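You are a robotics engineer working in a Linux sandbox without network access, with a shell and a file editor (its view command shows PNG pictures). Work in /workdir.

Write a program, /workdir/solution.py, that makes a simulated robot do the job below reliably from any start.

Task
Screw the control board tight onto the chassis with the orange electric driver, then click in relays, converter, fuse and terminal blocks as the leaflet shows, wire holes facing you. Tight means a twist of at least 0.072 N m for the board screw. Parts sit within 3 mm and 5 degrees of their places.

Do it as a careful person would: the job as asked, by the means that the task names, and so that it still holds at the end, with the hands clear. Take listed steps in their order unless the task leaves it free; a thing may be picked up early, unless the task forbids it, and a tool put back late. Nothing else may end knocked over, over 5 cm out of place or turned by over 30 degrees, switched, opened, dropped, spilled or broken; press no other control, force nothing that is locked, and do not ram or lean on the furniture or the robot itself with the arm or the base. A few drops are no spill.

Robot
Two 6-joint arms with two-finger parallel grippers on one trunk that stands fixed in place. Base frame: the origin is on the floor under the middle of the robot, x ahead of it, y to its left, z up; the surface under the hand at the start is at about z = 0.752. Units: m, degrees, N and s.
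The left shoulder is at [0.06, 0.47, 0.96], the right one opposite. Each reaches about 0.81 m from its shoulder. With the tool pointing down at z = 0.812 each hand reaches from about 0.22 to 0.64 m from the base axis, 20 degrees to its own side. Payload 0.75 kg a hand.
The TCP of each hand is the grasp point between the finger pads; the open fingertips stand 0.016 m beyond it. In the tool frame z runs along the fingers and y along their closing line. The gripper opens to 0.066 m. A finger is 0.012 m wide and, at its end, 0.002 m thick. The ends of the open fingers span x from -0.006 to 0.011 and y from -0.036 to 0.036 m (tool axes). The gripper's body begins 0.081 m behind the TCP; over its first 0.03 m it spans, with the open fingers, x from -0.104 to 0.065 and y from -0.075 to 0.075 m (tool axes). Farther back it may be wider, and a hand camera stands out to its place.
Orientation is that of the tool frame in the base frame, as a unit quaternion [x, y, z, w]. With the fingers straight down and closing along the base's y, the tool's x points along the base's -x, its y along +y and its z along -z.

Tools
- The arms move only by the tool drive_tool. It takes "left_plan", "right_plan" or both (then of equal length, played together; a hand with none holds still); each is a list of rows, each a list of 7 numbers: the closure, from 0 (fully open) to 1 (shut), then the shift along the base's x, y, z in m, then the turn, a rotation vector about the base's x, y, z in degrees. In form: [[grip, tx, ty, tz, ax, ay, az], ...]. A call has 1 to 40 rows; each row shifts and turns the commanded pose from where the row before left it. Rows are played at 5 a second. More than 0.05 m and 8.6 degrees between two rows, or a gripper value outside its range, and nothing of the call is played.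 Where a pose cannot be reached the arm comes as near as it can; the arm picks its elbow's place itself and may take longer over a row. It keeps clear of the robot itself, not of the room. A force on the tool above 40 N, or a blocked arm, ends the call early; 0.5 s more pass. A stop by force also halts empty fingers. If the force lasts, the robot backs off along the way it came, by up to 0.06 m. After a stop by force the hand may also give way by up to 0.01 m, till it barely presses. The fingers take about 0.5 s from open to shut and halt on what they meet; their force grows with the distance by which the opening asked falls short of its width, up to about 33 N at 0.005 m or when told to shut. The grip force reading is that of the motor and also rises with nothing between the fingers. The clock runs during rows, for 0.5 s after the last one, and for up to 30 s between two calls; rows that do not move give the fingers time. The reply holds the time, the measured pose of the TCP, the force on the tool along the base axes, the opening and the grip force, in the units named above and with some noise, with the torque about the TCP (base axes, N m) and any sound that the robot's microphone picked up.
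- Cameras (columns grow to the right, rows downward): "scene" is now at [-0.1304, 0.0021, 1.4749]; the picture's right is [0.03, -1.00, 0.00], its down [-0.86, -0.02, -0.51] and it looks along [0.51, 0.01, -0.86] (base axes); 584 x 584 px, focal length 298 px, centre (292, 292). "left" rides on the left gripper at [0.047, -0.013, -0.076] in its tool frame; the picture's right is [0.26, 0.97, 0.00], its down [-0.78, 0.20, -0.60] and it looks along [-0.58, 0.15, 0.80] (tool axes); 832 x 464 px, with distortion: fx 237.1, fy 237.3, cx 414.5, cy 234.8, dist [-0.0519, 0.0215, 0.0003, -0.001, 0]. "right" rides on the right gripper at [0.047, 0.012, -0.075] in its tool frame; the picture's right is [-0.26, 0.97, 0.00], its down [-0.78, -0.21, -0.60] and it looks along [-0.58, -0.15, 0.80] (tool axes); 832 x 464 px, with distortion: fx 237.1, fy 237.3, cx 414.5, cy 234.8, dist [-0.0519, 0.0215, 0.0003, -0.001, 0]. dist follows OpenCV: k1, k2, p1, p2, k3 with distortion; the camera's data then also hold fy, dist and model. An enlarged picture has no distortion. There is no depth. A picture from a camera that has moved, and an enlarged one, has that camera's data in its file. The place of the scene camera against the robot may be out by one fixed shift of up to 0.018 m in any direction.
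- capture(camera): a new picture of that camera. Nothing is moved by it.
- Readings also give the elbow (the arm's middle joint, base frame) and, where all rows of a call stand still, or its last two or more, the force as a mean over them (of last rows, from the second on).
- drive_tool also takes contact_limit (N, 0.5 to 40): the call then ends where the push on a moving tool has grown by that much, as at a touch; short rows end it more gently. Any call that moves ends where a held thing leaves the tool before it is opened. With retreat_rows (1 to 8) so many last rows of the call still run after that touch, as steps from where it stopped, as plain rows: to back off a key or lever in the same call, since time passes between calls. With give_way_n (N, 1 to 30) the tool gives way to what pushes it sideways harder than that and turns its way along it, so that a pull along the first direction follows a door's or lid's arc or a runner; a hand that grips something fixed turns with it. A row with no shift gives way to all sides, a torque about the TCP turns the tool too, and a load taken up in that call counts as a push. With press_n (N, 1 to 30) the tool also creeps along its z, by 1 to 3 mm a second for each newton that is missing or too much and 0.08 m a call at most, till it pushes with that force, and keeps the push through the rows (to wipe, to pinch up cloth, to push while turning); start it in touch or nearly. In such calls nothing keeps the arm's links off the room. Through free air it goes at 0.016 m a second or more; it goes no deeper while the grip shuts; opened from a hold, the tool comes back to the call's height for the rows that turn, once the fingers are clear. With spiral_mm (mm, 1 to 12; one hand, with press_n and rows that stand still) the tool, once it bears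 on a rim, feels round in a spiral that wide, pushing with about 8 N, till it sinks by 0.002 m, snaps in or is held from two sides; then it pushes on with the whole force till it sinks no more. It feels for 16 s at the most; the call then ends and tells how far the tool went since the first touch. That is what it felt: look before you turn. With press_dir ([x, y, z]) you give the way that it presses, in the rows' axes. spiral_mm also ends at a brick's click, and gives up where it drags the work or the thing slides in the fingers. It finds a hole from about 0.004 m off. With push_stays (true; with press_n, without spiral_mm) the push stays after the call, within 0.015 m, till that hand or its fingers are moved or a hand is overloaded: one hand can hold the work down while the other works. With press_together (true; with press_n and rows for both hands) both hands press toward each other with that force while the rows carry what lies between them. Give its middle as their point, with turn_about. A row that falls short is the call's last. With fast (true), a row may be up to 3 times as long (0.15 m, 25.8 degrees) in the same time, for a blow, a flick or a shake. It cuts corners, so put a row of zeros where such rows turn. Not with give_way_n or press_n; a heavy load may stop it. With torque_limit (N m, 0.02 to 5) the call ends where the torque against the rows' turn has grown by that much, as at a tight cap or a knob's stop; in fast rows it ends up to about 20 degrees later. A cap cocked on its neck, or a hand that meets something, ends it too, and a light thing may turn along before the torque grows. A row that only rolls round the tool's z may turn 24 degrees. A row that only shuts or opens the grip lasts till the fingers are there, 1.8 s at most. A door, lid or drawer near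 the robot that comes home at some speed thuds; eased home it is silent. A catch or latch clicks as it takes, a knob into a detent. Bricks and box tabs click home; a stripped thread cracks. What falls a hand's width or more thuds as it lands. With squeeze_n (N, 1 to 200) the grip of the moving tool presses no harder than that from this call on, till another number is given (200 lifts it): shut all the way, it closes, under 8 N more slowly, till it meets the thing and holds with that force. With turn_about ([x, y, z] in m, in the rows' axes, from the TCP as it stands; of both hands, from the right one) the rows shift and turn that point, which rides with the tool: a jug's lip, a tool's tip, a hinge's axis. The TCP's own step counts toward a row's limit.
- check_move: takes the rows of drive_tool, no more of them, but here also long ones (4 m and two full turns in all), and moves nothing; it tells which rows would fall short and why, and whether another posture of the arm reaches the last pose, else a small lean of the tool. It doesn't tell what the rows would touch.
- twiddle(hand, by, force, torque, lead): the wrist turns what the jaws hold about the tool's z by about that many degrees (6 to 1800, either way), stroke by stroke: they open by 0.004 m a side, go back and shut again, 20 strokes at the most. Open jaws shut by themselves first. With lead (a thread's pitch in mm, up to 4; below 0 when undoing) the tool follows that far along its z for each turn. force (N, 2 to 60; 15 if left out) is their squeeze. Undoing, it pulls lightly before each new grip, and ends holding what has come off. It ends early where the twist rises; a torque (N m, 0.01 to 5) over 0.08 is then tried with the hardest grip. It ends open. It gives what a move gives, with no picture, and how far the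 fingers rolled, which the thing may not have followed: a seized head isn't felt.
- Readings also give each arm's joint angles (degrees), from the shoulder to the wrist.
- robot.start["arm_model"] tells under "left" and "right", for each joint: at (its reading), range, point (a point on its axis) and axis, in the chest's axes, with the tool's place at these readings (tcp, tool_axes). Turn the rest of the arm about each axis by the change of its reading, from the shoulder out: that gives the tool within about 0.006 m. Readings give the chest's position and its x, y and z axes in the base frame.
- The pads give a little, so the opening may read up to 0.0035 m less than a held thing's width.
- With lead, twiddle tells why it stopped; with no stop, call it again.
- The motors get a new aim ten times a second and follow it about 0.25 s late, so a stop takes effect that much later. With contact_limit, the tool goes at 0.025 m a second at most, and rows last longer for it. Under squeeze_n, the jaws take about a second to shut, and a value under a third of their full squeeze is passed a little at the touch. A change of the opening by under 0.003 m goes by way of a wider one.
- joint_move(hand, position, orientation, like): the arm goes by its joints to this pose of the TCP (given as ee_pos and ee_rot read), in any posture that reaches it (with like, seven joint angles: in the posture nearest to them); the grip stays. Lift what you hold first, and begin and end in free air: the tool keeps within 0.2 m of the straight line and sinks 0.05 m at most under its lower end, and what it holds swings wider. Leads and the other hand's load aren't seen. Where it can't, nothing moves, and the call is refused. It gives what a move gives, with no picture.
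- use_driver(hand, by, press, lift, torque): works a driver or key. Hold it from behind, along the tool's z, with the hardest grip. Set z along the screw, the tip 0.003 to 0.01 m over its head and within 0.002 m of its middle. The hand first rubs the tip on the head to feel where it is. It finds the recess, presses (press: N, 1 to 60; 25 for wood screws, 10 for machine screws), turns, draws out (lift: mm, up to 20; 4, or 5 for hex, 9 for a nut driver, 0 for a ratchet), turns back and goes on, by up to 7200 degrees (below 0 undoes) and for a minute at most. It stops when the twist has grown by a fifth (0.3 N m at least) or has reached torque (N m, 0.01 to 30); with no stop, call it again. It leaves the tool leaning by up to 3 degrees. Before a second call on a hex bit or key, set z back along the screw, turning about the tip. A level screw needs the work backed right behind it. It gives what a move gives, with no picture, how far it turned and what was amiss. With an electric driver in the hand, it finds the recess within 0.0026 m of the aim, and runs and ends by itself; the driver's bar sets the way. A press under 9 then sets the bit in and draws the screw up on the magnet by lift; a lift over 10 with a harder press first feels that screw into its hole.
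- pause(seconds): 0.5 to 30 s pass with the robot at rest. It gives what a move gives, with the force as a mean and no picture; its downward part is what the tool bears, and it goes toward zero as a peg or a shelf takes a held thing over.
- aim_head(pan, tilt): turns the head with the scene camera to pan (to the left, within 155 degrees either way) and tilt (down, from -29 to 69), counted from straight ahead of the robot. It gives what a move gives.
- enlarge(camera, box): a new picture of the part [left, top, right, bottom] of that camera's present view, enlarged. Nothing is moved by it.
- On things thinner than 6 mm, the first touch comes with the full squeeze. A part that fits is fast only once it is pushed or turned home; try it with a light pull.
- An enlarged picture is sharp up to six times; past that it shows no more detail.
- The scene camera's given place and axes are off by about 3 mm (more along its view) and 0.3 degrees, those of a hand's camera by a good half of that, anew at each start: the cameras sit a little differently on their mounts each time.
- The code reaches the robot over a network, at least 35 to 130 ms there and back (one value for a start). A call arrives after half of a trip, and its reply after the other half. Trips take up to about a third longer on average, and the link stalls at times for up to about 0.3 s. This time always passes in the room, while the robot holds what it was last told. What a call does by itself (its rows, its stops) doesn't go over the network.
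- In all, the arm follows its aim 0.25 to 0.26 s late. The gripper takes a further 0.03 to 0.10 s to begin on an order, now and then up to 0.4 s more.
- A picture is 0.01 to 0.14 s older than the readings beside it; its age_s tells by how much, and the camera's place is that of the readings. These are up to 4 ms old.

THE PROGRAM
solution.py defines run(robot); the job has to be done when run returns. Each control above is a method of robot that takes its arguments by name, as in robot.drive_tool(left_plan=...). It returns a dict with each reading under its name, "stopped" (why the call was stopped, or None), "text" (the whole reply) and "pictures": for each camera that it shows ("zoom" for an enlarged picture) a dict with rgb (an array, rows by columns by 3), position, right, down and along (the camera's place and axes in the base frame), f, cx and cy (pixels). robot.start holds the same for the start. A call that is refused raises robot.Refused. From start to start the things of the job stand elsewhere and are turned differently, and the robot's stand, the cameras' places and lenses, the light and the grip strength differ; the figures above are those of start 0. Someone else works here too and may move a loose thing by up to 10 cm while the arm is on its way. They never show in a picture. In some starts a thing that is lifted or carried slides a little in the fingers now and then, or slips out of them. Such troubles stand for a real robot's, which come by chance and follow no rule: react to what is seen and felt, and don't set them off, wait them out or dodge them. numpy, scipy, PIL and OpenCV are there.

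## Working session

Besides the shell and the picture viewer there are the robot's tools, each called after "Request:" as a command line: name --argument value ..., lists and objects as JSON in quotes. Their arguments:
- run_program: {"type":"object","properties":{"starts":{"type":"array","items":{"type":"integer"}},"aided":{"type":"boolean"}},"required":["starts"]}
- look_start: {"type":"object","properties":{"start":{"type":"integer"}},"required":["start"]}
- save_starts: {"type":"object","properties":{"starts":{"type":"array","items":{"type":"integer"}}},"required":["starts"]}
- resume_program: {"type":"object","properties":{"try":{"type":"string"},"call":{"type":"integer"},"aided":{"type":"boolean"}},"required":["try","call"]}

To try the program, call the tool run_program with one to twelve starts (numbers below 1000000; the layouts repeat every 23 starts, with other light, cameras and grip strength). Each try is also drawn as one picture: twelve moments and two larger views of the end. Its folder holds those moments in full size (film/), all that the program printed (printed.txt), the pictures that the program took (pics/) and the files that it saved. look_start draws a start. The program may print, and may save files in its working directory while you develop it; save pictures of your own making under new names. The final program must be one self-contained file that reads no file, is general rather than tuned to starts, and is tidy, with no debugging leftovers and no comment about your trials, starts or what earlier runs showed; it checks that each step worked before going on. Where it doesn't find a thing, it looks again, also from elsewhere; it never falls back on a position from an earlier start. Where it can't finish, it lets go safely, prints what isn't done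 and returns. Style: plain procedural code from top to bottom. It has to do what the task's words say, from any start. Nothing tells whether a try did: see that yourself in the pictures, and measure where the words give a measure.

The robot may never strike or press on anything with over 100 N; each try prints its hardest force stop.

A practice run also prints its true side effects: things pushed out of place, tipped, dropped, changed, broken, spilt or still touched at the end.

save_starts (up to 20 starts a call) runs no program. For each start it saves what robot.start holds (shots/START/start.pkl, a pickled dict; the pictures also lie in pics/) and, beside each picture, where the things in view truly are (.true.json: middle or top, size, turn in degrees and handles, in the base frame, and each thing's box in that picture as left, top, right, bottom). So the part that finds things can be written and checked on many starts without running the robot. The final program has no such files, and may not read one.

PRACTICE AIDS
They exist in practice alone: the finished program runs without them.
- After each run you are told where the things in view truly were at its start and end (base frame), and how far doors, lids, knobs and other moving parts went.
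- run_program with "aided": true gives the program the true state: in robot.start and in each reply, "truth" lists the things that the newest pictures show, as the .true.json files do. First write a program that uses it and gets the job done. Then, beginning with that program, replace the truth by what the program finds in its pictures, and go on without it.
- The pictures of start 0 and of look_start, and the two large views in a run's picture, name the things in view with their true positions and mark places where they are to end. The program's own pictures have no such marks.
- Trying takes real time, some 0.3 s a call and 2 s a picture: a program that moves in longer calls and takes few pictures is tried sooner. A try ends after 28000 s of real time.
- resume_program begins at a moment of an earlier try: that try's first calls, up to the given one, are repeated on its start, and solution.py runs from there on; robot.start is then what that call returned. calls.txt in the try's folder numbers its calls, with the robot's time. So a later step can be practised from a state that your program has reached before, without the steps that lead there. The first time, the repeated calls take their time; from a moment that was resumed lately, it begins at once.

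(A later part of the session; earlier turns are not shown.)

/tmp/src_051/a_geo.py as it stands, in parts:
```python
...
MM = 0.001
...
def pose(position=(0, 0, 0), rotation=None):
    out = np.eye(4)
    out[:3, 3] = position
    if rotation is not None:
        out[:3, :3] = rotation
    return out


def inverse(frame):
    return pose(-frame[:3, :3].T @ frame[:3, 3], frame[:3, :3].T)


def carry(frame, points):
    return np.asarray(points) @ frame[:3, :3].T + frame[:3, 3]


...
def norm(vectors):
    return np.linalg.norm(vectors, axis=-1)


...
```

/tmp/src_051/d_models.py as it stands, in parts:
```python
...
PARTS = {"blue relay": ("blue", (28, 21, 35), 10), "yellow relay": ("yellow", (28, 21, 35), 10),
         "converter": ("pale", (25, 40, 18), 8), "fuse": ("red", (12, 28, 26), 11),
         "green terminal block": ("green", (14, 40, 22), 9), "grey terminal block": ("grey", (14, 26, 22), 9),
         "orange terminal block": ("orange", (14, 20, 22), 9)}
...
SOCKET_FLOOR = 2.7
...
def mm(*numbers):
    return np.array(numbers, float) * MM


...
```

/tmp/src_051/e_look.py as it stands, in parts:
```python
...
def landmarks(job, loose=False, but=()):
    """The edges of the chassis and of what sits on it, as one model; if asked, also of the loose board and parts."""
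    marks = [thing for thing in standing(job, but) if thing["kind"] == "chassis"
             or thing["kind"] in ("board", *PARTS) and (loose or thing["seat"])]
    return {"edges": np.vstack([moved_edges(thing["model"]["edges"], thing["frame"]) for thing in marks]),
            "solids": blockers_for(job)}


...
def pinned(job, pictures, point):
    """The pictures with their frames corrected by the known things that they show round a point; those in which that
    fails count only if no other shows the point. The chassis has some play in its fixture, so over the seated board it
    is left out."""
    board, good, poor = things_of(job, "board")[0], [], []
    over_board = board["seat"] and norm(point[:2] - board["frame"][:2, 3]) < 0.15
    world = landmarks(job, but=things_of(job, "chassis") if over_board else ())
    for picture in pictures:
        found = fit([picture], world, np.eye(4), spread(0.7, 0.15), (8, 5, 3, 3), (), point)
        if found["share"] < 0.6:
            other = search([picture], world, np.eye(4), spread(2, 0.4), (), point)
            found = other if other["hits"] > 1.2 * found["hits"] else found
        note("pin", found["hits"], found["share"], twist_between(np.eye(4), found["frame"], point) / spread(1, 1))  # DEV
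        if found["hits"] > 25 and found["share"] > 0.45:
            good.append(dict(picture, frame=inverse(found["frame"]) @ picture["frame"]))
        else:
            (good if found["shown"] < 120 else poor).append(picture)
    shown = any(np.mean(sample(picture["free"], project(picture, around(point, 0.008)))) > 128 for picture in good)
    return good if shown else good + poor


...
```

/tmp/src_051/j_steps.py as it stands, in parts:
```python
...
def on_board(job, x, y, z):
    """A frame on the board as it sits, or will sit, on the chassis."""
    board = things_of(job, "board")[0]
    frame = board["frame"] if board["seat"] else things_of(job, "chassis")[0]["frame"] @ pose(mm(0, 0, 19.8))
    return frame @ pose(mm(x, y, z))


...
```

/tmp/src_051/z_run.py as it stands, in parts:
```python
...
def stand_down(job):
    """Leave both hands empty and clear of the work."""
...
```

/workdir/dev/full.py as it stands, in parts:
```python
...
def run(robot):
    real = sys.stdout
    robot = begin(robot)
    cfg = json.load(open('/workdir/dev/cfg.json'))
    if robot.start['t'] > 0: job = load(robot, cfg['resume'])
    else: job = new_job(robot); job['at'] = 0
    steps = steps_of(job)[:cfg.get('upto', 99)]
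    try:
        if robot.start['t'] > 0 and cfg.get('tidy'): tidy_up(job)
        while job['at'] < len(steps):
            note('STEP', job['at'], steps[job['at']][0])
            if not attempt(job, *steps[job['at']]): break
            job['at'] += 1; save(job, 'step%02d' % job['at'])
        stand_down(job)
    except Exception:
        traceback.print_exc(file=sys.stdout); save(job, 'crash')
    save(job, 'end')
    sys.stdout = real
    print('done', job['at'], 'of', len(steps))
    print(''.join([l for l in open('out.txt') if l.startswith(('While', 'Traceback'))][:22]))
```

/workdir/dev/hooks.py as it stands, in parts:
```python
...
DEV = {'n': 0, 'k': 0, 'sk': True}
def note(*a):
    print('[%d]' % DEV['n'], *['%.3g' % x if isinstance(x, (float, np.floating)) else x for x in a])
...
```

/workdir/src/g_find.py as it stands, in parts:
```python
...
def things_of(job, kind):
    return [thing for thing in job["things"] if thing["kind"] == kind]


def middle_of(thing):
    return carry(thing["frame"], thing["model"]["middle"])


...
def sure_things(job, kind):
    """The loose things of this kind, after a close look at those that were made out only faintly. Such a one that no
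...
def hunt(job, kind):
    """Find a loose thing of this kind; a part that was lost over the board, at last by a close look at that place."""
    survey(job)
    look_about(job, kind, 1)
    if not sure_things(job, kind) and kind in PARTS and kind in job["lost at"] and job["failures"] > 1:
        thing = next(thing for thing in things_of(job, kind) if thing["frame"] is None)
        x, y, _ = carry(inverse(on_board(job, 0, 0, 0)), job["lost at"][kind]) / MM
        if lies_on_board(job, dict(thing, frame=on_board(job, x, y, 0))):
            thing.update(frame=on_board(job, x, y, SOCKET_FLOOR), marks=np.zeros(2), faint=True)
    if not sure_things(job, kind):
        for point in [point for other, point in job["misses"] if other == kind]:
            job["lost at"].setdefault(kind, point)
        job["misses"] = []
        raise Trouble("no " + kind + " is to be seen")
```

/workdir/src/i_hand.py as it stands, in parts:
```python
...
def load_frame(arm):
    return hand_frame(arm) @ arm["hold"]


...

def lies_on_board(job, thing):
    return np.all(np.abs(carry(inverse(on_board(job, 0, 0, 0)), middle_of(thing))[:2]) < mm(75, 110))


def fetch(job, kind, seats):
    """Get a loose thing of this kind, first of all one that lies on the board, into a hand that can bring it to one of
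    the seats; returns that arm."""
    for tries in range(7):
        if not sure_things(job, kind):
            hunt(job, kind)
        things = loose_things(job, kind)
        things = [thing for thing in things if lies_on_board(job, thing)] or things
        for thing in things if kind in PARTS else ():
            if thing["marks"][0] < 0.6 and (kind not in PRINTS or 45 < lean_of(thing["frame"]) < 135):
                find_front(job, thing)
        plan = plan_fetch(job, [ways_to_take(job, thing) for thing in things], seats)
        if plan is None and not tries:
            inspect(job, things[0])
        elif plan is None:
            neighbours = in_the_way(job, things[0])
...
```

```bash
cd /workdir && python3 - <<'E'
import sys; sys.path.insert(0,'dev'); from sub import *
sub('src/g_find.py','''    if not sure_things(job, kind) and kind in PARTS and kind in job["lost at"] and job["failures"] > 1:
        thing = next(thing for thing in things_of(job, kind) if thing["frame"] is None)
        x, y, _ = carry(inverse(on_board(job, 0, 0, 0)), job["lost at"][kind]) / MM
        if lies_on_board(job, dict(thing, frame=on_board(job, x, y, 0))):
            thing.update(frame=on_board(job, x, y, SOCKET_FLOOR), marks=np.zeros(2), faint=True)
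''','''    point = np.r_[job["lost at"].get(kind, 0 * Z)[:2], on_board(job, 0, 0, SOCKET_FLOOR)[2, 3]]
    if not sure_things(job, kind) and kind in PARTS and over_board(job, point) and job["failures"] > 1:
        part = next(thing for thing in things_of(job, kind) if thing["frame"] is None)
        part.update(frame=pose(point), marks=np.zeros(2), faint=True)
''')
sub('src/i_hand.py','''def lies_on_board(job, thing):
    return np.all(np.abs(carry(inverse(on_board(job, 0, 0, 0)), middle_of(thing))[:2]) < mm(75, 110))
''','''def over_board(job, point):
    return np.all(np.abs(carry(inverse(on_board(job, 0, 0, 0)), point)[:2]) < mm(75, 110))
''')
sub('src/i_hand.py','''if lies_on_board(job, thing)] or things''','''if over_board(job, middle_of(thing))] or things''')
sub('src/e_look.py','''    over_board = board["seat"] and norm(point[:2] - board["frame"][:2, 3]) < 0.15
    world = landmarks(job, but=things_of(job, "chassis") if over_board else ())''','''    at_board = board["seat"] and norm(point[:2] - board["frame"][:2, 3]) < 0.15
    world = landmarks(job, but=things_of(job, "chassis") if at_board else ())''')
E
grep -n "lies_on_board" src/*.py
cat > dev/faults2.py <<'E'

FAULT = {'rng': None, 'plan': None, 'now': None}
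_travel, _play, _steps_of, _attempt = travel, play, steps_of, attempt
def steps_of(job):
    rng = FAULT['rng'] = np.random.default_rng(int(abs(job['robot'].start['left_ee_pos'][0] * 1e4) + abs(job['robot'].start['right_ee_pos'][1] * 1e7)))
    ks = rng.choice(list(PARTS), 5, replace=False)
    FAULT['plan'] = dict(zip(ks, (1.0, rng.uniform(0.8, 1), rng.uniform(0.6, 0.9), rng.uniform(0.4, 0.8), rng.uniform(0.0, 0.4))))
    note('faults', FAULT['plan'])
    return [s for s in _steps_of(job) if 'screw' not in s[0] and 'driver' not in s[0]]
def attempt(job, name, *a):
    ok = _attempt(job, name, *a)
    if not ok: print('While GIVEN UP', name)
    if not ok: stand_down(job)
    return ok or 'click' in name
def travel(job, arm, *a, **k):
    if arm['load'] and arm['load']['kind'] in FAULT['plan'] and things_of(job, 'board')[0]['seat']: FAULT['now'] = FAULT['plan'].pop(arm['load']['kind'])
    return _travel(job, arm, *a, **k)
def play(job, arm, aims, grips=None, **o):
    if FAULT['now'] is not None and arm['load']:
        k = max(1, int(FAULT['now'] * len(aims))); share = FAULT['now']; FAULT['now'] = None
        _play(job, arm, list(aims[:k]))
        print('DROP', arm['load']['kind'], round(share, 2), load_frame(arm)[:3, 3], DEV['n'])
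        _play(job, arm, [arm['aim']] * 4, [1 - (arm['width'] + 0.004) / 0.066] * 4)
        _play(job, arm, [arm['aim']], [1.0])
        aims = list(aims[k - 1:]); grips = None
    return _play(job, arm, aims, grips, **o)
E
sed "s/if l.startswith(('While', 'Traceback'))/if l.startswith(('While', 'Traceback')) and 'has left' not in l/" dev/full.py > dev/full2.py; ./build.sh dev/faults2.py dev/full2.py; cat dev/cfg.json
```

```text
{}
```

Request:
run_program --starts '[280,281,282,283,284,285,287,288]' --aided true

```text
start 280: the program ran to its end; ended at 704 s after 511 calls; force stops 0; side effects: none; picture: runs/052_start280/film.png
truly, at the start (base frame, m): control board middle [0.348, 0.289, 0.775], turned -86.0 degrees; board screw middle [0.575, -0.228, 0.75], turned -52.0 degrees; board screw middle [0.418, -0.474, 0.754], turned 157.0 degrees; board screw middle [0.369, -0.249, 0.75], turned 88.0 degrees; board screw middle [0.565, -0.145, 0.75], turned -111.0 degrees; blue relay middle [0.633, -0.007, 0.757], turned -93.0 degrees; yellow relay middle [0.278, 0.001, 0.757], turned 96.0 degrees; yellow relay middle [0.562, 0.228, 0.761], turned 74.0 degrees; blue relay middle [0.287, 0.124, 0.757], turned -35.0 degrees; white converter middle [0.646, 0.23, 0.749], turned -21.0 degrees; red fuse carrier middle [0.514, 0.288, 0.757], turned 160.0 degrees; grey terminal block middle [0.389, -0.519, 0.751], turned -77.0 degrees; green terminal block middle [0.294, -0.188, 0.751], turned -7.0 degrees; orange terminal block middle [0.476, -0.519, 0.751], turned -64.0 degrees; control chassis middle [0.43, -0.05, 0.765], turned -90.0 degrees; electric cross screwdriver middle [0.574, -0.337, 0.899], turned -90.0 degrees
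truly, at the end (base frame, m): control board middle [0.429, -0.05, 0.785], turned -90.0 degrees; board screw middle [0.418, -0.474, 0.754], turned 157.0 degrees; board screw middle [0.369, -0.249, 0.75], turned 88.0 degrees; blue relay middle [0.477, -0.106, 0.792], turned -90.0 degrees; yellow relay middle [0.477, -0.031, 0.792], turned -90.0 degrees; yellow relay middle [0.477, -0.069, 0.792], turned -91.0 degrees; blue relay middle [0.478, 0.006, 0.793], turned -91.0 degrees; white converter middle [0.427, 0.008, 0.784], turned -90.0 degrees; red fuse carrier middle [0.427, -0.105, 0.787], turned -90.0 degrees; grey terminal block middle [0.372, -0.056, 0.786], turned -90.0 degrees; green terminal block middle [0.372, -0.002, 0.786], turned -91.0 degrees; orange terminal block middle [0.372, -0.102, 0.786], turned -90.0 degrees; cross screwdriver middle [0.575, -0.424, 0.841], turned -90.0 degrees; terminal tray middle [0.415, -0.37, 0.744], turned -90.0 degrees; electric cross screwdriver middle [0.574, -0.337, 0.899], turned -90.0 degrees
truly, parts that move: way bar (green end pushed in: it drives in; red: o slides from -5 (shut) to 5 (open) mm: 5 at the start, 5 to 5 on the way, 5 at the end; electric cross screwdriver shaft turns from 0 (shut) to 360 (open) degrees: -0 at the start, -0 to -0 on the way, -0 at the end
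done 14 of 14

start 281: the program ran to its end; ended at 962 s after 715 calls; force stops 0; side effects: none; picture: runs/052_start281/film.png
truly, at the start (base frame, m): control board middle [0.36, 0.333, 0.775], turned -87.0 degrees; board screw middle [0.367, -0.456, 0.75], turned 124.0 degrees; board screw middle [0.6, -0.132, 0.75], turned -168.0 degrees; board screw middle [0.396, -0.454, 0.75], turned -92.0 degrees; blue relay middle [0.572, 0.202, 0.761], turned 165.0 degrees; yellow relay middle [0.46, 0.496, 0.757], turned 134.0 degrees; yellow relay middle [0.582, 0.496, 0.757], turned 13.0 degrees; blue relay middle [0.723, 0.404, 0.757], turned 91.0 degrees; white converter middle [0.568, 0.346, 0.753], turned -18.0 degrees; red fuse carrier middle [0.648, 0.059, 0.753], turned 172.0 degrees; grey terminal block middle [0.356, -0.171, 0.751], turned -51.0 degrees; green terminal block middle [0.344, -0.082, 0.751], turned -25.0 degrees; orange terminal block middle [0.563, -0.39, 0.751], turned 140.0 degrees; relay tray middle [0.573, 0.313, 0.744], turned -93.0 degrees; control chassis middle [0.48, 0.0, 0.765], turned -90.0 degrees; terminal tray middle [0.474, -0.294, 0.744], turned -87.0 degrees
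truly, at the end (base frame, m): control board middle [0.481, 0.0, 0.785], turned -90.0 degrees; board screw middle [0.367, -0.456, 0.75], turned 124.0 degrees; board screw middle [0.396, -0.454, 0.75], turned -92.0 degrees; board screw middle [0.495, -0.373, 0.754], turned 153.0 degrees; blue relay middle [0.529, 0.056, 0.792], turned -90.0 degrees; yellow relay middle [0.42, 0.174, 0.756], turned -90.0 degrees; yellow relay middle [0.529, -0.019, 0.792], turned -90.0 degrees; blue relay middle [0.529, -0.056, 0.792], turned -90.0 degrees; white converter middle [0.479, 0.058, 0.784], turned -90.0 degrees; red fuse carrier middle [0.479, -0.055, 0.787], turned -89.0 degrees; grey terminal block middle [0.424, -0.006, 0.786], turned -91.0 degrees; green terminal block middle [0.424, 0.048, 0.786], turned -90.0 degrees; orange terminal block middle [0.424, -0.052, 0.786], turned -90.0 degrees
truly, parts that move: way bar (green end pushed in: it drives in; red: o slides from -5 (shut) to 5 (open) mm: 5 at the start, 5 to 5 on the way, 5 at the end; electric cross screwdriver shaft turns from 0 (shut) to 360 (open) degrees: -0 at the start, -0 to -0 on the way, -0 at the end
done 14 of 14
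While trying to click in the yellow relay at (48.3, 19): the fingers didn't close on the yellow relay as they should
While trying to click in the yellow relay at (48.3, 19): the fingers didn't close on the yellow relay as they should
While trying to click in the yellow relay at (48.3, 19): the fingers didn't close on the yellow relay as they should
While trying to click in the yellow relay at (48.3, 19): the fingers didn't close on the yellow relay as they should
While GIVEN UP click in the yellow relay at (48.3, 19)

start 282: the program ran to its end; ended at 889 s after 650 calls; force stops 0; side effects: none; picture: runs/052_start282/film.png
truly, at the start (base frame, m): control board middle [0.465, 0.232, 0.775], turned -97.0 degrees; board screw middle [0.364, -0.508, 0.75], turned 18.0 degrees; board screw middle [0.405, -0.221, 0.75], turned 98.0 degrees; board screw middle [0.359, -0.195, 0.75], turned -163.0 degrees; board screw middle [0.394, -0.13, 0.75], turned 165.0 degrees; blue relay middle [0.658, 0.322, 0.761], turned -52.0 degrees; yellow relay middle [0.382, -0.035, 0.757], turned 12.0 degrees; yellow relay middle [0.653, 0.243, 0.761], turned -70.0 degrees; blue relay middle [0.609, 0.379, 0.761], turned 96.0 degrees; white converter middle [0.509, 0.414, 0.749], turned 178.0 degrees; red fuse carrier middle [0.673, 0.171, 0.757], turned -134.0 degrees; grey terminal block middle [0.546, -0.56, 0.751], turned 161.0 degrees; green terminal block middle [0.434, -0.425, 0.751], turned 116.0 degrees; orange terminal block middle [0.451, -0.245, 0.751], turned -78.0 degrees; control chassis middle [0.53, -0.05, 0.765], turned -90.0 degrees; terminal tray middle [0.515, -0.37, 0.744], turned -90.0 degrees
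truly, at the end (base frame, m): control board middle [0.53, -0.05, 0.785], turned -90.0 degrees; board screw middle [0.364, -0.508, 0.75], turned 18.0 degrees; board screw middle [0.405, -0.221, 0.75], turned 98.0 degrees; board screw middle [0.359, -0.195, 0.75], turned -163.0 degrees; board screw middle [0.394, -0.13, 0.75], turned 165.0 degrees; blue relay middle [0.578, 0.006, 0.792], turned -90.0 degrees; yellow relay middle [0.578, -0.031, 0.792], turned -90.0 degrees; yellow relay middle [0.578, -0.069, 0.792], turned -91.0 degrees; blue relay middle [0.578, -0.106, 0.792], turned -90.0 degrees; white converter middle [0.528, 0.008, 0.784], turned -90.0 degrees; red fuse carrier middle [0.528, -0.105, 0.787], turned -90.0 degrees; grey terminal block middle [0.473, -0.056, 0.786], turned -90.0 degrees; green terminal block middle [0.473, -0.002, 0.786], turned -90.0 degrees; orange terminal block middle [0.473, -0.102, 0.786], turned -90.0 degrees
truly, parts that move: way bar (green end pushed in: it drives in; red: o slides from -5 (shut) to 5 (open) mm: 5 at the start, 5 to 5 on the way, 5 at the end; electric cross screwdriver shaft turns from 0 (shut) to 360 (open) degrees: -0 at the start, -0 to -0 on the way, -0 at the end
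done 14 of 14
While trying to click in the blue relay at (48.3, 56.3): something is in the way of the left hand

start 283: the program ran to its end; ended at 804 s after 595 calls; force stops 0; side effects: none; picture: runs/052_start283/film.png
truly, at the start (base frame, m): control board middle [0.371, 0.365, 0.775], turned -91.0 degrees; board screw middle [0.291, -0.338, 0.75], turned -167.0 degrees; board screw middle [0.312, -0.064, 0.75], turned -177.0 degrees; board screw middle [0.293, -0.375, 0.75], turned 112.0 degrees; blue relay middle [0.578, 0.096, 0.757], turned -113.0 degrees; yellow relay middle [0.299, 0.214, 0.757], turned -103.0 degrees; yellow relay middle [0.505, 0.281, 0.761], turned 41.0 degrees; blue relay middle [0.471, 0.571, 0.757], turned 168.0 degrees; white converter middle [0.637, 0.368, 0.749], turned 5.0 degrees; red fuse carrier middle [0.56, 0.393, 0.757], turned -129.0 degrees; grey terminal block middle [0.395, -0.407, 0.751], turned -89.0 degrees; green terminal block middle [0.513, -0.133, 0.751], turned -19.0 degrees; orange terminal block middle [0.416, -0.153, 0.755], turned 76.0 degrees; control chassis middle [0.43, 0.05, 0.765], turned -90.0 degrees; relay tray middle [0.532, 0.367, 0.744], turned -90.0 degrees; electric cross screwdriver middle [0.574, -0.238, 0.899], turned -90.0 degrees
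truly, at the end (base frame, m): control board middle [0.43, 0.05, 0.785], turned -90.0 degrees; blue relay middle [0.477, -0.005, 0.792], turned -90.0 degrees; yellow relay middle [0.478, 0.031, 0.792], turned -90.0 degrees; yellow relay middle [0.478, 0.069, 0.792], turned -90.0 degrees; blue relay middle [0.478, 0.106, 0.792], turned -90.0 degrees; white converter middle [0.428, 0.108, 0.784], turned -90.0 degrees; red fuse carrier middle [0.428, -0.005, 0.787], turned -90.0 degrees; grey terminal block middle [0.373, 0.045, 0.786], turned -90.0 degrees; green terminal block middle [0.373, 0.099, 0.786], turned -90.0 degrees; orange terminal block middle [0.372, -0.001, 0.786], turned -90.0 degrees; board rest middle [0.371, 0.365, 0.75], turned -91.0 degrees
truly, parts that move: way bar (green end pushed in: it drives in; red: o slides from -5 (shut) to 5 (open) mm: 5 at the start, 5 to 5 on the way, 5 at the end; electric cross screwdriver shaft turns from 0 (shut) to 360 (open) degrees: -0 at the start, -0 to -0 on the way, -0 at the end
done 14 of 14
While trying to click in the grey terminal block at (-57, -6): the wire holes of the grey terminal block weren't to be seen where it lay

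start 284: the program ran to its end; ended at 1210 s after 889 calls; force stops 0; side effects: none; picture: runs/052_start284/film.png
truly, at the start (base frame, m): control board middle [0.365, 0.26, 0.775], turned -90.0 degrees; board screw middle [0.352, 0.12, 0.75], turned 135.0 degrees; board screw middle [0.263, -0.061, 0.75], turned 75.0 degrees; board screw middle [0.272, -0.03, 0.75], turned -134.0 degrees; blue relay middle [0.565, -0.104, 0.757], turned -49.0 degrees; yellow relay middle [0.652, 0.225, 0.757], turned 92.0 degrees; yellow relay middle [0.563, 0.195, 0.761], turned 151.0 degrees; blue relay middle [0.587, -0.029, 0.757], turned 87.0 degrees; white converter middle [0.469, 0.432, 0.749], turned -18.0 degrees; red fuse carrier middle [0.42, 0.12, 0.753], turned 139.0 degrees; grey terminal block middle [0.507, -0.394, 0.751], turned -46.0 degrees; green terminal block middle [0.462, -0.318, 0.751], turned 179.0 degrees; orange terminal block middle [0.433, -0.56, 0.751], turned 27.0 degrees; relay tray middle [0.535, 0.27, 0.744], turned -90.0 degrees; control chassis middle [0.43, -0.05, 0.765], turned -90.0 degrees; electric cross screwdriver middle [0.574, -0.338, 0.899], turned -90.0 degrees
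truly, at the end (base frame, m): control board middle [0.43, -0.05, 0.785], turned -90.0 degrees; board screw middle [0.442, -0.427, 0.754], turned 15.0 degrees; board screw middle [0.352, 0.12, 0.75], turned 135.0 degrees; blue relay middle [0.478, 0.007, 0.793], turned -90.0 degrees; yellow relay middle [0.478, -0.069, 0.792], turned -90.0 degrees; yellow relay middle [0.488, -0.016, 0.799], turned -89.0 degrees; blue relay middle [0.478, -0.106, 0.792], turned -90.0 degrees; white converter middle [0.428, 0.008, 0.784], turned -90.0 degrees; red fuse carrier middle [0.428, -0.105, 0.787], turned -90.0 degrees; grey terminal block middle [0.373, -0.056, 0.786], turned -90.0 degrees; green terminal block middle [0.373, -0.002, 0.786], turned -90.0 degrees; orange terminal block middle [0.373, -0.102, 0.786], turned -90.0 degrees; cross screwdriver middle [0.575, -0.424, 0.841], turned -90.0 degrees; terminal tray middle [0.408, -0.382, 0.744], turned -83.0 degrees
truly, parts that move: way bar (green end pushed in: it drives in; red: o slides from -5 (shut) to 5 (open) mm: 5 at the start, 5 to 5 on the way, 5 at the end; electric cross screwdriver shaft turns from 0 (shut) to 360 (open) degrees: -0 at the start, -0 to -0 on the way, -0 at the end
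done 14 of 14
While trying to click in the yellow relay at (48.3, 19): the yellow relay isn't where it was seen
While trying to click in the yellow relay at (48.3, 19): the yellow relay doesn't go in
While trying to click in the yellow relay at (48.3, 19): the yellow relay doesn't go in
While trying to click in the yellow relay at (48.3, 19): something is in the way of the right hand
While trying to click in the yellow relay at (48.3, 19): the yellow relay doesn't go in
While GIVEN UP click in the yellow relay at (48.3, 19)

start 285: the program ran to its end; ended at 813 s after 597 calls; force stops 0; side effects: none; picture: runs/052_start285/film.png
truly, at the start (base frame, m): control board middle [0.415, 0.41, 0.775], turned -90.0 degrees; board screw middle [0.469, -0.272, 0.754], turned -120.0 degrees; board screw middle [0.347, 0.252, 0.75], turned 98.0 degrees; board screw middle [0.39, -0.235, 0.75], turned -157.0 degrees; board screw middle [0.362, -0.014, 0.75], turned -87.0 degrees; blue relay middle [0.625, 0.187, 0.757], turned -25.0 degrees; yellow relay middle [0.298, 0.35, 0.757], turned -61.0 degrees; yellow relay middle [0.427, 0.27, 0.757], turned 101.0 degrees; blue relay middle [0.577, 0.506, 0.761], turned 149.0 degrees; white converter middle [0.655, 0.386, 0.753], turned 139.0 degrees; red fuse carrier middle [0.473, 0.554, 0.753], turned -61.0 degrees; grey terminal block middle [0.339, -0.255, 0.751], turned -162.0 degrees; green terminal block middle [0.363, -0.315, 0.751], turned -142.0 degrees; orange terminal block middle [0.39, -0.404, 0.751], turned 27.0 degrees; electric cross screwdriver middle [0.624, -0.188, 0.899], turned -90.0 degrees; terminal tray middle [0.465, -0.22, 0.744], turned -90.0 degrees
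truly, at the end (base frame, m): control board middle [0.479, 0.1, 0.785], turned -90.0 degrees; board screw middle [0.469, -0.272, 0.754], turned -120.0 degrees; board screw middle [0.347, 0.252, 0.75], turned 98.0 degrees; blue relay middle [0.527, 0.156, 0.792], turned -90.0 degrees; yellow relay middle [0.527, 0.119, 0.792], turned -90.0 degrees; yellow relay middle [0.527, 0.081, 0.792], turned -90.0 degrees; blue relay middle [0.527, 0.044, 0.792], turned -90.0 degrees; white converter middle [0.477, 0.158, 0.784], turned -90.0 degrees; red fuse carrier middle [0.478, 0.045, 0.787], turned -90.0 degrees; grey terminal block middle [0.422, 0.093, 0.786], turned -90.0 degrees; green terminal block middle [0.422, 0.147, 0.786], turned -90.0 degrees; orange terminal block middle [0.422, 0.047, 0.786], turned -90.0 degrees; board rest middle [0.415, 0.41, 0.75], turned -90.0 degrees
truly, parts that move: way bar (green end pushed in: it drives in; red: o slides from -5 (shut) to 5 (open) mm: 5 at the start, 5 to 5 on the way, 5 at the end; electric cross screwdriver shaft turns from 0 (shut) to 360 (open) degrees: -0 at the start, -0 to -0 on the way, -0 at the end
done 14 of 14
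While trying to click in the converter at (-1.8, 58.1): the fingers didn't close on the converter as they should

start 287: the program ran to its end; ended at 775 s after 586 calls; force stops 0; side effects: none; picture: runs/052_start287/film.png
truly, at the start (base frame, m): control board middle [0.384, 0.392, 0.775], turned -93.0 degrees; board screw middle [0.624, 0.02, 0.75], turned -70.0 degrees; board screw middle [0.43, -0.08, 0.75], turned 51.0 degrees; board screw middle [0.339, -0.335, 0.75], turned -23.0 degrees; board screw middle [0.597, -0.001, 0.75], turned -52.0 degrees; blue relay middle [0.733, 0.499, 0.757], turned 124.0 degrees; yellow relay middle [0.565, 0.426, 0.761], turned 53.0 degrees; yellow relay middle [0.559, 0.509, 0.761], turned 5.0 degrees; blue relay middle [0.566, 0.56, 0.761], turned 159.0 degrees; white converter middle [0.632, 0.105, 0.749], turned -67.0 degrees; red fuse carrier middle [0.672, 0.436, 0.753], turned -132.0 degrees; grey terminal block middle [0.341, 0.027, 0.751], turned -31.0 degrees; green terminal block middle [0.542, -0.235, 0.751], turned -127.0 degrees; orange terminal block middle [0.615, -0.108, 0.751], turned -174.0 degrees; control chassis middle [0.48, 0.1, 0.765], turned -90.0 degrees; terminal tray middle [0.465, -0.22, 0.744], turned -90.0 degrees
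truly, at the end (base frame, m): control board middle [0.48, 0.1, 0.785], turned -90.0 degrees; board screw middle [0.43, -0.08, 0.75], turned 51.0 degrees; blue relay middle [0.528, 0.044, 0.792], turned -90.0 degrees; yellow relay middle [0.528, 0.118, 0.793], turned -90.0 degrees; yellow relay middle [0.528, 0.081, 0.792], turned -88.0 degrees; blue relay middle [0.528, 0.156, 0.792], turned -91.0 degrees; white converter middle [0.478, 0.158, 0.784], turned -90.0 degrees; red fuse carrier middle [0.478, 0.045, 0.787], turned -90.0 degrees; grey terminal block middle [0.423, 0.093, 0.786], turned -90.0 degrees; green terminal block middle [0.423, 0.147, 0.786], turned -90.0 degrees; orange terminal block middle [0.423, 0.047, 0.786], turned -89.0 degrees; board rest middle [0.384, 0.392, 0.75], turned -93.0 degrees
truly, parts that move: way bar (green end pushed in: it drives in; red: o slides from -5 (shut) to 5 (open) mm: 5 at the start, 5 to 5 on the way, 5 at the end; electric cross screwdriver shaft turns from 0 (shut) to 360 (open) degrees: -0 at the start, -0 to -0 on the way, -0 at the end
done 14 of 14

start 288: the program ran to its end; ended at 1194 s after 965 calls; force stops 0; side effects: mount relay on the floor; picture: runs/052_start288/film.png
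truly, at the start (base frame, m): control board middle [0.324, 0.156, 0.775], turned -90.0 degrees; board screw middle [0.449, -0.457, 0.754], turned -175.0 degrees; board screw middle [0.263, -0.307, 0.75], turned 47.0 degrees; board screw middle [0.303, -0.331, 0.75], turned -49.0 degrees; board screw middle [0.351, -0.407, 0.75], turned 173.0 degrees; blue relay middle [0.66, 0.176, 0.757], turned 56.0 degrees; yellow relay middle [0.592, -0.131, 0.757], turned -14.0 degrees; yellow relay middle [0.585, -0.017, 0.757], turned -170.0 degrees; blue relay middle [0.68, 0.255, 0.757], turned 161.0 degrees; white converter middle [0.388, 0.306, 0.749], turned 127.0 degrees; red fuse carrier middle [0.571, -0.086, 0.753], turned -159.0 degrees; grey terminal block middle [0.292, -0.546, 0.751], turned -149.0 degrees; green terminal block middle [0.563, -0.233, 0.751], turned 109.0 degrees; orange terminal block middle [0.38, -0.327, 0.751], turned 24.0 degrees; control chassis middle [0.43, -0.15, 0.765], turned -90.0 degrees; electric cross screwdriver middle [0.574, -0.437, 0.899], turned -90.0 degrees
truly, at the end (base frame, m): control board middle [0.43, -0.149, 0.785], turned -90.0 degrees; board screw middle [0.449, -0.457, 0.754], turned -175.0 degrees; blue relay middle [-0.094, -0.706, 0.01], turned -115.0 degrees; yellow relay middle [0.478, -0.13, 0.792], turned -90.0 degrees; yellow relay middle [0.478, -0.168, 0.792], turned -90.0 degrees; blue relay middle [0.478, -0.093, 0.792], turned -91.0 degrees; white converter middle [0.428, -0.091, 0.784], turned -90.0 degrees; red fuse carrier middle [0.428, -0.204, 0.787], turned -90.0 degrees; grey terminal block middle [0.373, -0.155, 0.786], turned -90.0 degrees; green terminal block middle [0.373, -0.101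, 0.786], turned -91.0 degrees; orange terminal block middle [0.373, -0.201, 0.786], turned -90.0 degrees; cross screwdriver middle [0.575, -0.524, 0.841], turned -90.0 degrees; electric cross screwdriver middle [0.574, -0.437, 0.899], turned -90.0 degrees; terminal tray middle [0.446, -0.44, 0.744], turned -78.0 degrees; way bar (green end pushed in: it drives in; red: o middle [0.569, -0.437, 0.848], slid to 0.005 (shut -0.005, open 0.005)
truly, parts that move: way bar (green end pushed in: it drives in; red: o slides from -5 (shut) to 5 (open) mm: 5 at the start, 5 to 5 on the way, 5 at the end
done 14 of 14
While trying to click in the blue relay at (48.3, -56.3): no blue relay is to be seen
While trying to click in the blue relay at (48.3, -56.3): no blue relay is to be seen
While trying to click in the blue relay at (48.3, -56.3): no blue relay is to be seen
While trying to click in the blue relay at (48.3, -56.3): no blue relay is to be seen
While trying to click in the blue relay at (48.3, -56.3): no blue relay is to be seen
While trying to click in the blue relay at (48.3, -56.3): no blue relay is to be seen
While GIVEN UP click in the blue relay at (48.3, -56.3)
```

```bash
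cd /workdir; awk '/STEP 6 /,/GIVEN UP/' runs/052_start281/out.txt | grep -E "DROP|While|plan|close|leaning|opening|found|near|settle|other" | cut -c1-170 | head -90
```

```text
[124] plan yellow relay [0.45 0.49 0.76] left cost 0.732 pitch 37.3 width 0.028 skew 0 stop None
[128] close yellow relay 49 52 1.4 [-2.08  1.66 -0.8  -0.34  0.01  1.07]
[130] near 99 1 1 [-0.1   0.19  0.05  0.24  0.04 -0.16]
[132] opening 27 28 [-0.48 -0.31  0.12  0.18  0.03  0.24]
DROP yellow relay 0.82 [0.51 0.04 0.89] 134
While trying to click in the yellow relay at (48.3, 19): the yellow relay has left the left hand
[149] found yellow relay [493.65  19.66 789.9 ] -54.7 0.0152 23 0.315 1.17
[149] plan yellow relay [0.49 0.02 0.79] right cost 5.25 pitch 37.5 width 0.028 skew 0 stop (array([0.33, 0.03, 0.75]), np.float64(90.0))
[154] close yellow relay 28 62 1.03 [ 1.05 -0.1   0.72 -0.38  0.22  0.53]
[154]   other 1.11 [  1.2    3.9   -7.   -97.07  15.23  70.27]
[154]   leaning 1.73 0.98 [  2.41   2.48   1.81  32.48  77.33 -59.58]
[157] close yellow relay 50 65 1.43 [-0.61  0.48 -1.03 -0.3   0.51 -0.18]
[160] close yellow relay 49 67 1.5 [ 1.55  1.06 -1.12 -0.76  0.06 -1.14]
[160] plan yellow relay [0.5  0.02 0.79] right cost 8.91 pitch 33 width 0.0401 skew 11.1 stop None
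[165] close yellow relay 47 51 1.16 [-1.02 -1.29  1.14 -0.26  0.18  1.58]
[165]   other 0.973 [   3.89   -3.11   -5.81  -36.08 -152.52  -10.21]
[165]   leaning 1.17 0.941 [-0.66 -0.56  0.68 -1.57  0.48 -1.1 ]
[167] near 113 0.942 0.949 [-0.13 -0.06  0.24 -0.68  0.2  -0.38]
[169] settle miss [ 1.29 -0.59 -0.48  0.02  0.04 -0.13] [-3.5 -3.8  0.9]
[170] settle miss [-0.23 -0.73 -3.13 -0.35  0.05 -0.19] [ 3.9  5.2 -1.8]
[171] settle miss [-0.48 -0.36 -1.06 -0.15 -0.04 -0.01] [ 4.   5.8 -1.2]
[172] opening 0 40.1 [ 8.04 -0.35  9.27  0.37  0.83 -0.04]
While trying to click in the yellow relay at (48.3, 19): the fingers didn't close on the yellow relay as they should
[189] close yellow relay 30 59 1.22 [-0.84  2.3  -0.37 -0.06  0.08  9.98]
[189]   other 1.24 [ -0.93   2.04  -0.18  42.38 -97.29 129.12]
[189]   leaning 1.58 1 [ 1.49 -0.2   0.1  -8.01 -1.66  3.94]
[192] close yellow relay 58 70 1.45 [-0.63  1.11  0.61  0.15  0.15 -1.04]
[192] plan yellow relay [0.5  0.02 0.79] right cost 9.74 pitch 33 width 0.0444 skew 23.7 stop None
[197] close yellow relay 55 72 1.36 [1.52 0.14 0.75 0.5  0.08 0.74]
[199] near 81 0.669 0.75 [-0.15 -0.87  1.    0.74  0.7   0.37]
[201] settle miss [ 0.36  0.34 -1.28  0.06  0.02 -0.05] [-2.6 -4.8  0.9]
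[202] opening 0 44.4 [ 6.95 15.23  5.09 -0.96  1.3  -0.57]
While trying to click in the yellow relay at (48.3, 19): the fingers didn't close on the yellow relay as they should
[216] plan yellow relay [0.5  0.02 0.79] right cost 10.5 pitch 60 width 0.0457 skew 22.6 stop None
[220] close yellow relay 31 56 0.65 [-1.81 -0.17  0.3  -0.24 -0.18  7.45]
[220]   other 0.507 [ -3.09  -6.21  -2.11 -39.29 -61.95  18.28]
[220]   leaning 0.942 0.893 [ 2.02  0.54 -1.63 -4.21 -0.64  2.17]
[222] near 60 0.577 0.854 [-0.79 -0.15  0.4  -0.2   0.   -0.55]
[224] opening 0 45.7 [ 9.51  3.94 -1.38 -0.57  1.32 -0.27]
While trying to click in the yellow relay at (48.3, 19): the fingers didn't close on the yellow relay as they should
[238] plan yellow relay [0.5  0.02 0.79] left cost 10.4 pitch 42 width 0.0446 skew 24.8 stop None
[242] close yellow relay 38 60 1.17 [-0.11 -1.21 -0.93 -0.39  0.13  4.59]
[242]   other 0.786 [   1.71    2.63   -1.35  -81.61    1.9  -100.03]
[242]   leaning 1.26 0.767 [ 0.4  -0.34 -0.07 -3.74 -0.78  1.79]
[244] near 102 0.857 0.814 [ 0.25  0.59  0.14 -2.99 -0.4   1.64]
[246] opening 0 44.6 [ 5.16  0.4  -0.94  0.24  0.28 -0.35]
While trying to click in the yellow relay at (48.3, 19): the fingers didn't close on the yellow relay as they should
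[260] plan yellow relay [0.5  0.02 0.79] left cost 10.3 pitch 27 width 0.0391 skew 21.8 stop None
[264] close yellow relay 38 46 1.58 [ 0.24 -0.08  0.26 -0.2   0.22  0.02]
[266] near 100 0.909 0.912 [ 0.19  0.09 -0.36 -0.27  0.63 -0.5 ]
[268] settle miss [ 0.54 -1.35 -0.59 -0.21 -0.09 -0.01] [-2.7  2.4  0.2]
[269] settle miss [-1.2   1.05 -3.58  0.35  0.32 -0.04] [ 2.2 -3.5 -2.1]
[270] settle miss [-0.52  0.81 -2.96  0.32  0.06 -0.1 ] [ 1.2 -1.9 -1.4]
[271] opening 27 39.1 [ 0.97 -1.31 -1.66 -0.02  0.15 -0.18]
[274] plan yellow relay [0.5  0.02 0.79] left cost 0.902 pitch 26.3 width 0.029 skew 21.8 stop (array([0.34, 0.21, 0.75]), np.float64(90.0))
While trying to click in the yellow relay at (48.3, 19): the yellow relay has left the left hand
While GIVEN UP click in the yellow relay at (48.3, 19)
```

```bash
cd /workdir && awk '/STEP 6 /,/GIVEN UP/' runs/052_start284/out.txt | grep -E "DROP|While|plan|close|leaning|opening|found|near|socket|other" | cut -c1-170 | head -70
```

```text
[116] plan yellow relay [0.57 0.2  0.76] left cost 3.7 pitch 30 width 0.021 skew 0 stop None
[120] close yellow relay 67 67 1.95 [-0.49  0.6   0.19 -0.56  0.42 -0.69]
[122] near 97 0.933 0.92 [-0.07 -0.21 -0.32 -0.13 -0.17 -0.41]
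[127] opening 20 21 [-1.53 -0.71  2.26  0.2   0.02  0.08]
DROP yellow relay 0.88 [ 0.48 -0.01  0.89] 130
While trying to click in the yellow relay at (48.3, 19): the yellow relay has left the left hand
[142] socket yellow relay 25 0.595 0.357 [-1.03 -0.22 -4.69 -0.5   0.49  1.07]
[142] socket yellow relay 26 0.619 0.662 [-0.85  0.67 -4.73 -0.66  1.02 -0.04]
[142] found yellow relay [521.98  -9.09 769.5 ] -6.71 0.0175 19 0.559 1.24
[142] plan yellow relay [ 0.52 -0.01  0.77] right cost 4.48 pitch 30 width 0.028 skew 0.0119 stop None
[146] close yellow relay 3 56 0.814 [-9.32  1.81  0.22 -0.01 -0.06  5.  ]
[146]   other 0.275 [  5.33   9.71  -0.     0.02  -0.02 -83.13]
[146]   leaning 0.518 0.429 [-31.22   7.84  -3.08  39.76  68.35  20.92]
[148] near 9 0.0818 0.0909 [ 0.27  0.43  0.26 -0.    0.02  1.15]
[148] plan yellow relay [0.66 0.23 0.76] left cost 0.722 pitch 30.1 width 0.021 skew 0 stop (array([ 0.29, -0.1 ,  0.74]), np.float64(0.0))
[152] close yellow relay 0 70 0.0695 [0. 0. 0. 0. 0. 0.]
[152]   other -0.0279 [ 18.3  -15.02  -3.5  126.76   5.62 127.  ]
[152]   leaning 0.125 0.0735 [10.08 -3.97  8.41 25.43 15.21 -6.07]
While trying to click in the yellow relay at (48.3, 19): the yellow relay isn't where it was seen
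[164] socket yellow relay 25 0.595 0.428 [-0.99 -0.32 -4.3  -0.51  0.01  1.94]
[164] socket yellow relay 26 0.619 0.662 [-0.86  0.5  -4.69 -0.82  1.09  0.1 ]
[164] found yellow relay [751.67 212.76 757.5 ] -12.8 0.0412 54 0.74 1.46
[164] plan yellow relay [0.75 0.21 0.76] left cost 7.59 pitch 57 width 0.021 skew 0.00493 stop (array([ 0.29, -0.1 ,  0.74]), np.float64(0.0))
[168] close yellow relay 65 68 1.87 [ 1.44  1.04  0.2   0.17 -0.87  0.41]
[170] near 82 0.586 0.771 [-1.65  0.35  1.19 -0.05 -0.5   1.64]
[173] opening 20 21 [ 2.05  1.03 -0.22  0.05  0.17  0.04]
[182] plan yellow relay [ 0.29 -0.1   0.76] right cost 0.432 pitch 22.3 width 0.028 skew 0 stop None
[187] close yellow relay 40 40 1.72 [-0.42  1.49  0.36  0.03 -0.   -0.74]
[189] near 78 0.975 1 [-0.12 -0.11  0.55  0.04  0.04  0.06]
[194] opening 27 28 [ 0.26  0.76  0.78 -0.26  0.16  0.01]
While trying to click in the yellow relay at (48.3, 19): the yellow relay doesn't go in
[279] plan yellow relay [ 0.36 -0.23  0.76] right cost 0.432 pitch 22.5 width 0.028 skew 0 stop None
[283] close yellow relay 40 40 1.81 [-1.46  1.1   0.03  0.06 -0.01  0.17]
[285] near 80 1 1 [-0.12 -0.1  -0.12 -0.39 -0.18 -0.09]
[289] opening 27 28 [-1.12  1.54 -0.15 -0.04 -0.32 -0.2 ]
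While trying to click in the yellow relay at (48.3, 19): the yellow relay doesn't go in
[374] plan yellow relay [ 0.28 -0.09  0.76] right cost 0.429 pitch 22.1 width 0.028 skew 0 stop None
[378] close yellow relay 44 44 1.86 [-0.73 -0.63 -0.82  0.01 -0.47  0.02]
[380] near 96 0.99 1 [ 0.03  0.1   0.25  0.04 -0.55 -0.04]
[383] opening 27 28 [ 0.11  0.61 -1.56 -0.03 -0.27 -0.23]
While trying to click in the yellow relay at (48.3, 19): something is in the way of the right hand
[427] plan yellow relay [ 0.36 -0.23  0.76] right cost 0.44 pitch 23.8 width 0.028 skew 0 stop None
[431] close yellow relay 40 40 1.76 [ 0.47  0.62 -1.41  0.07 -0.   -3.19]
[433] near 63 0.787 1 [-0.28  0.05 -0.8   0.   -0.11 -0.19]
[437] opening 27 28 [-0.43 -1.88  1.1   0.03  0.15  0.09]
While trying to click in the yellow relay at (48.3, 19): the yellow relay doesn't go in
While GIVEN UP click in the yellow relay at (48.3, 19)
```

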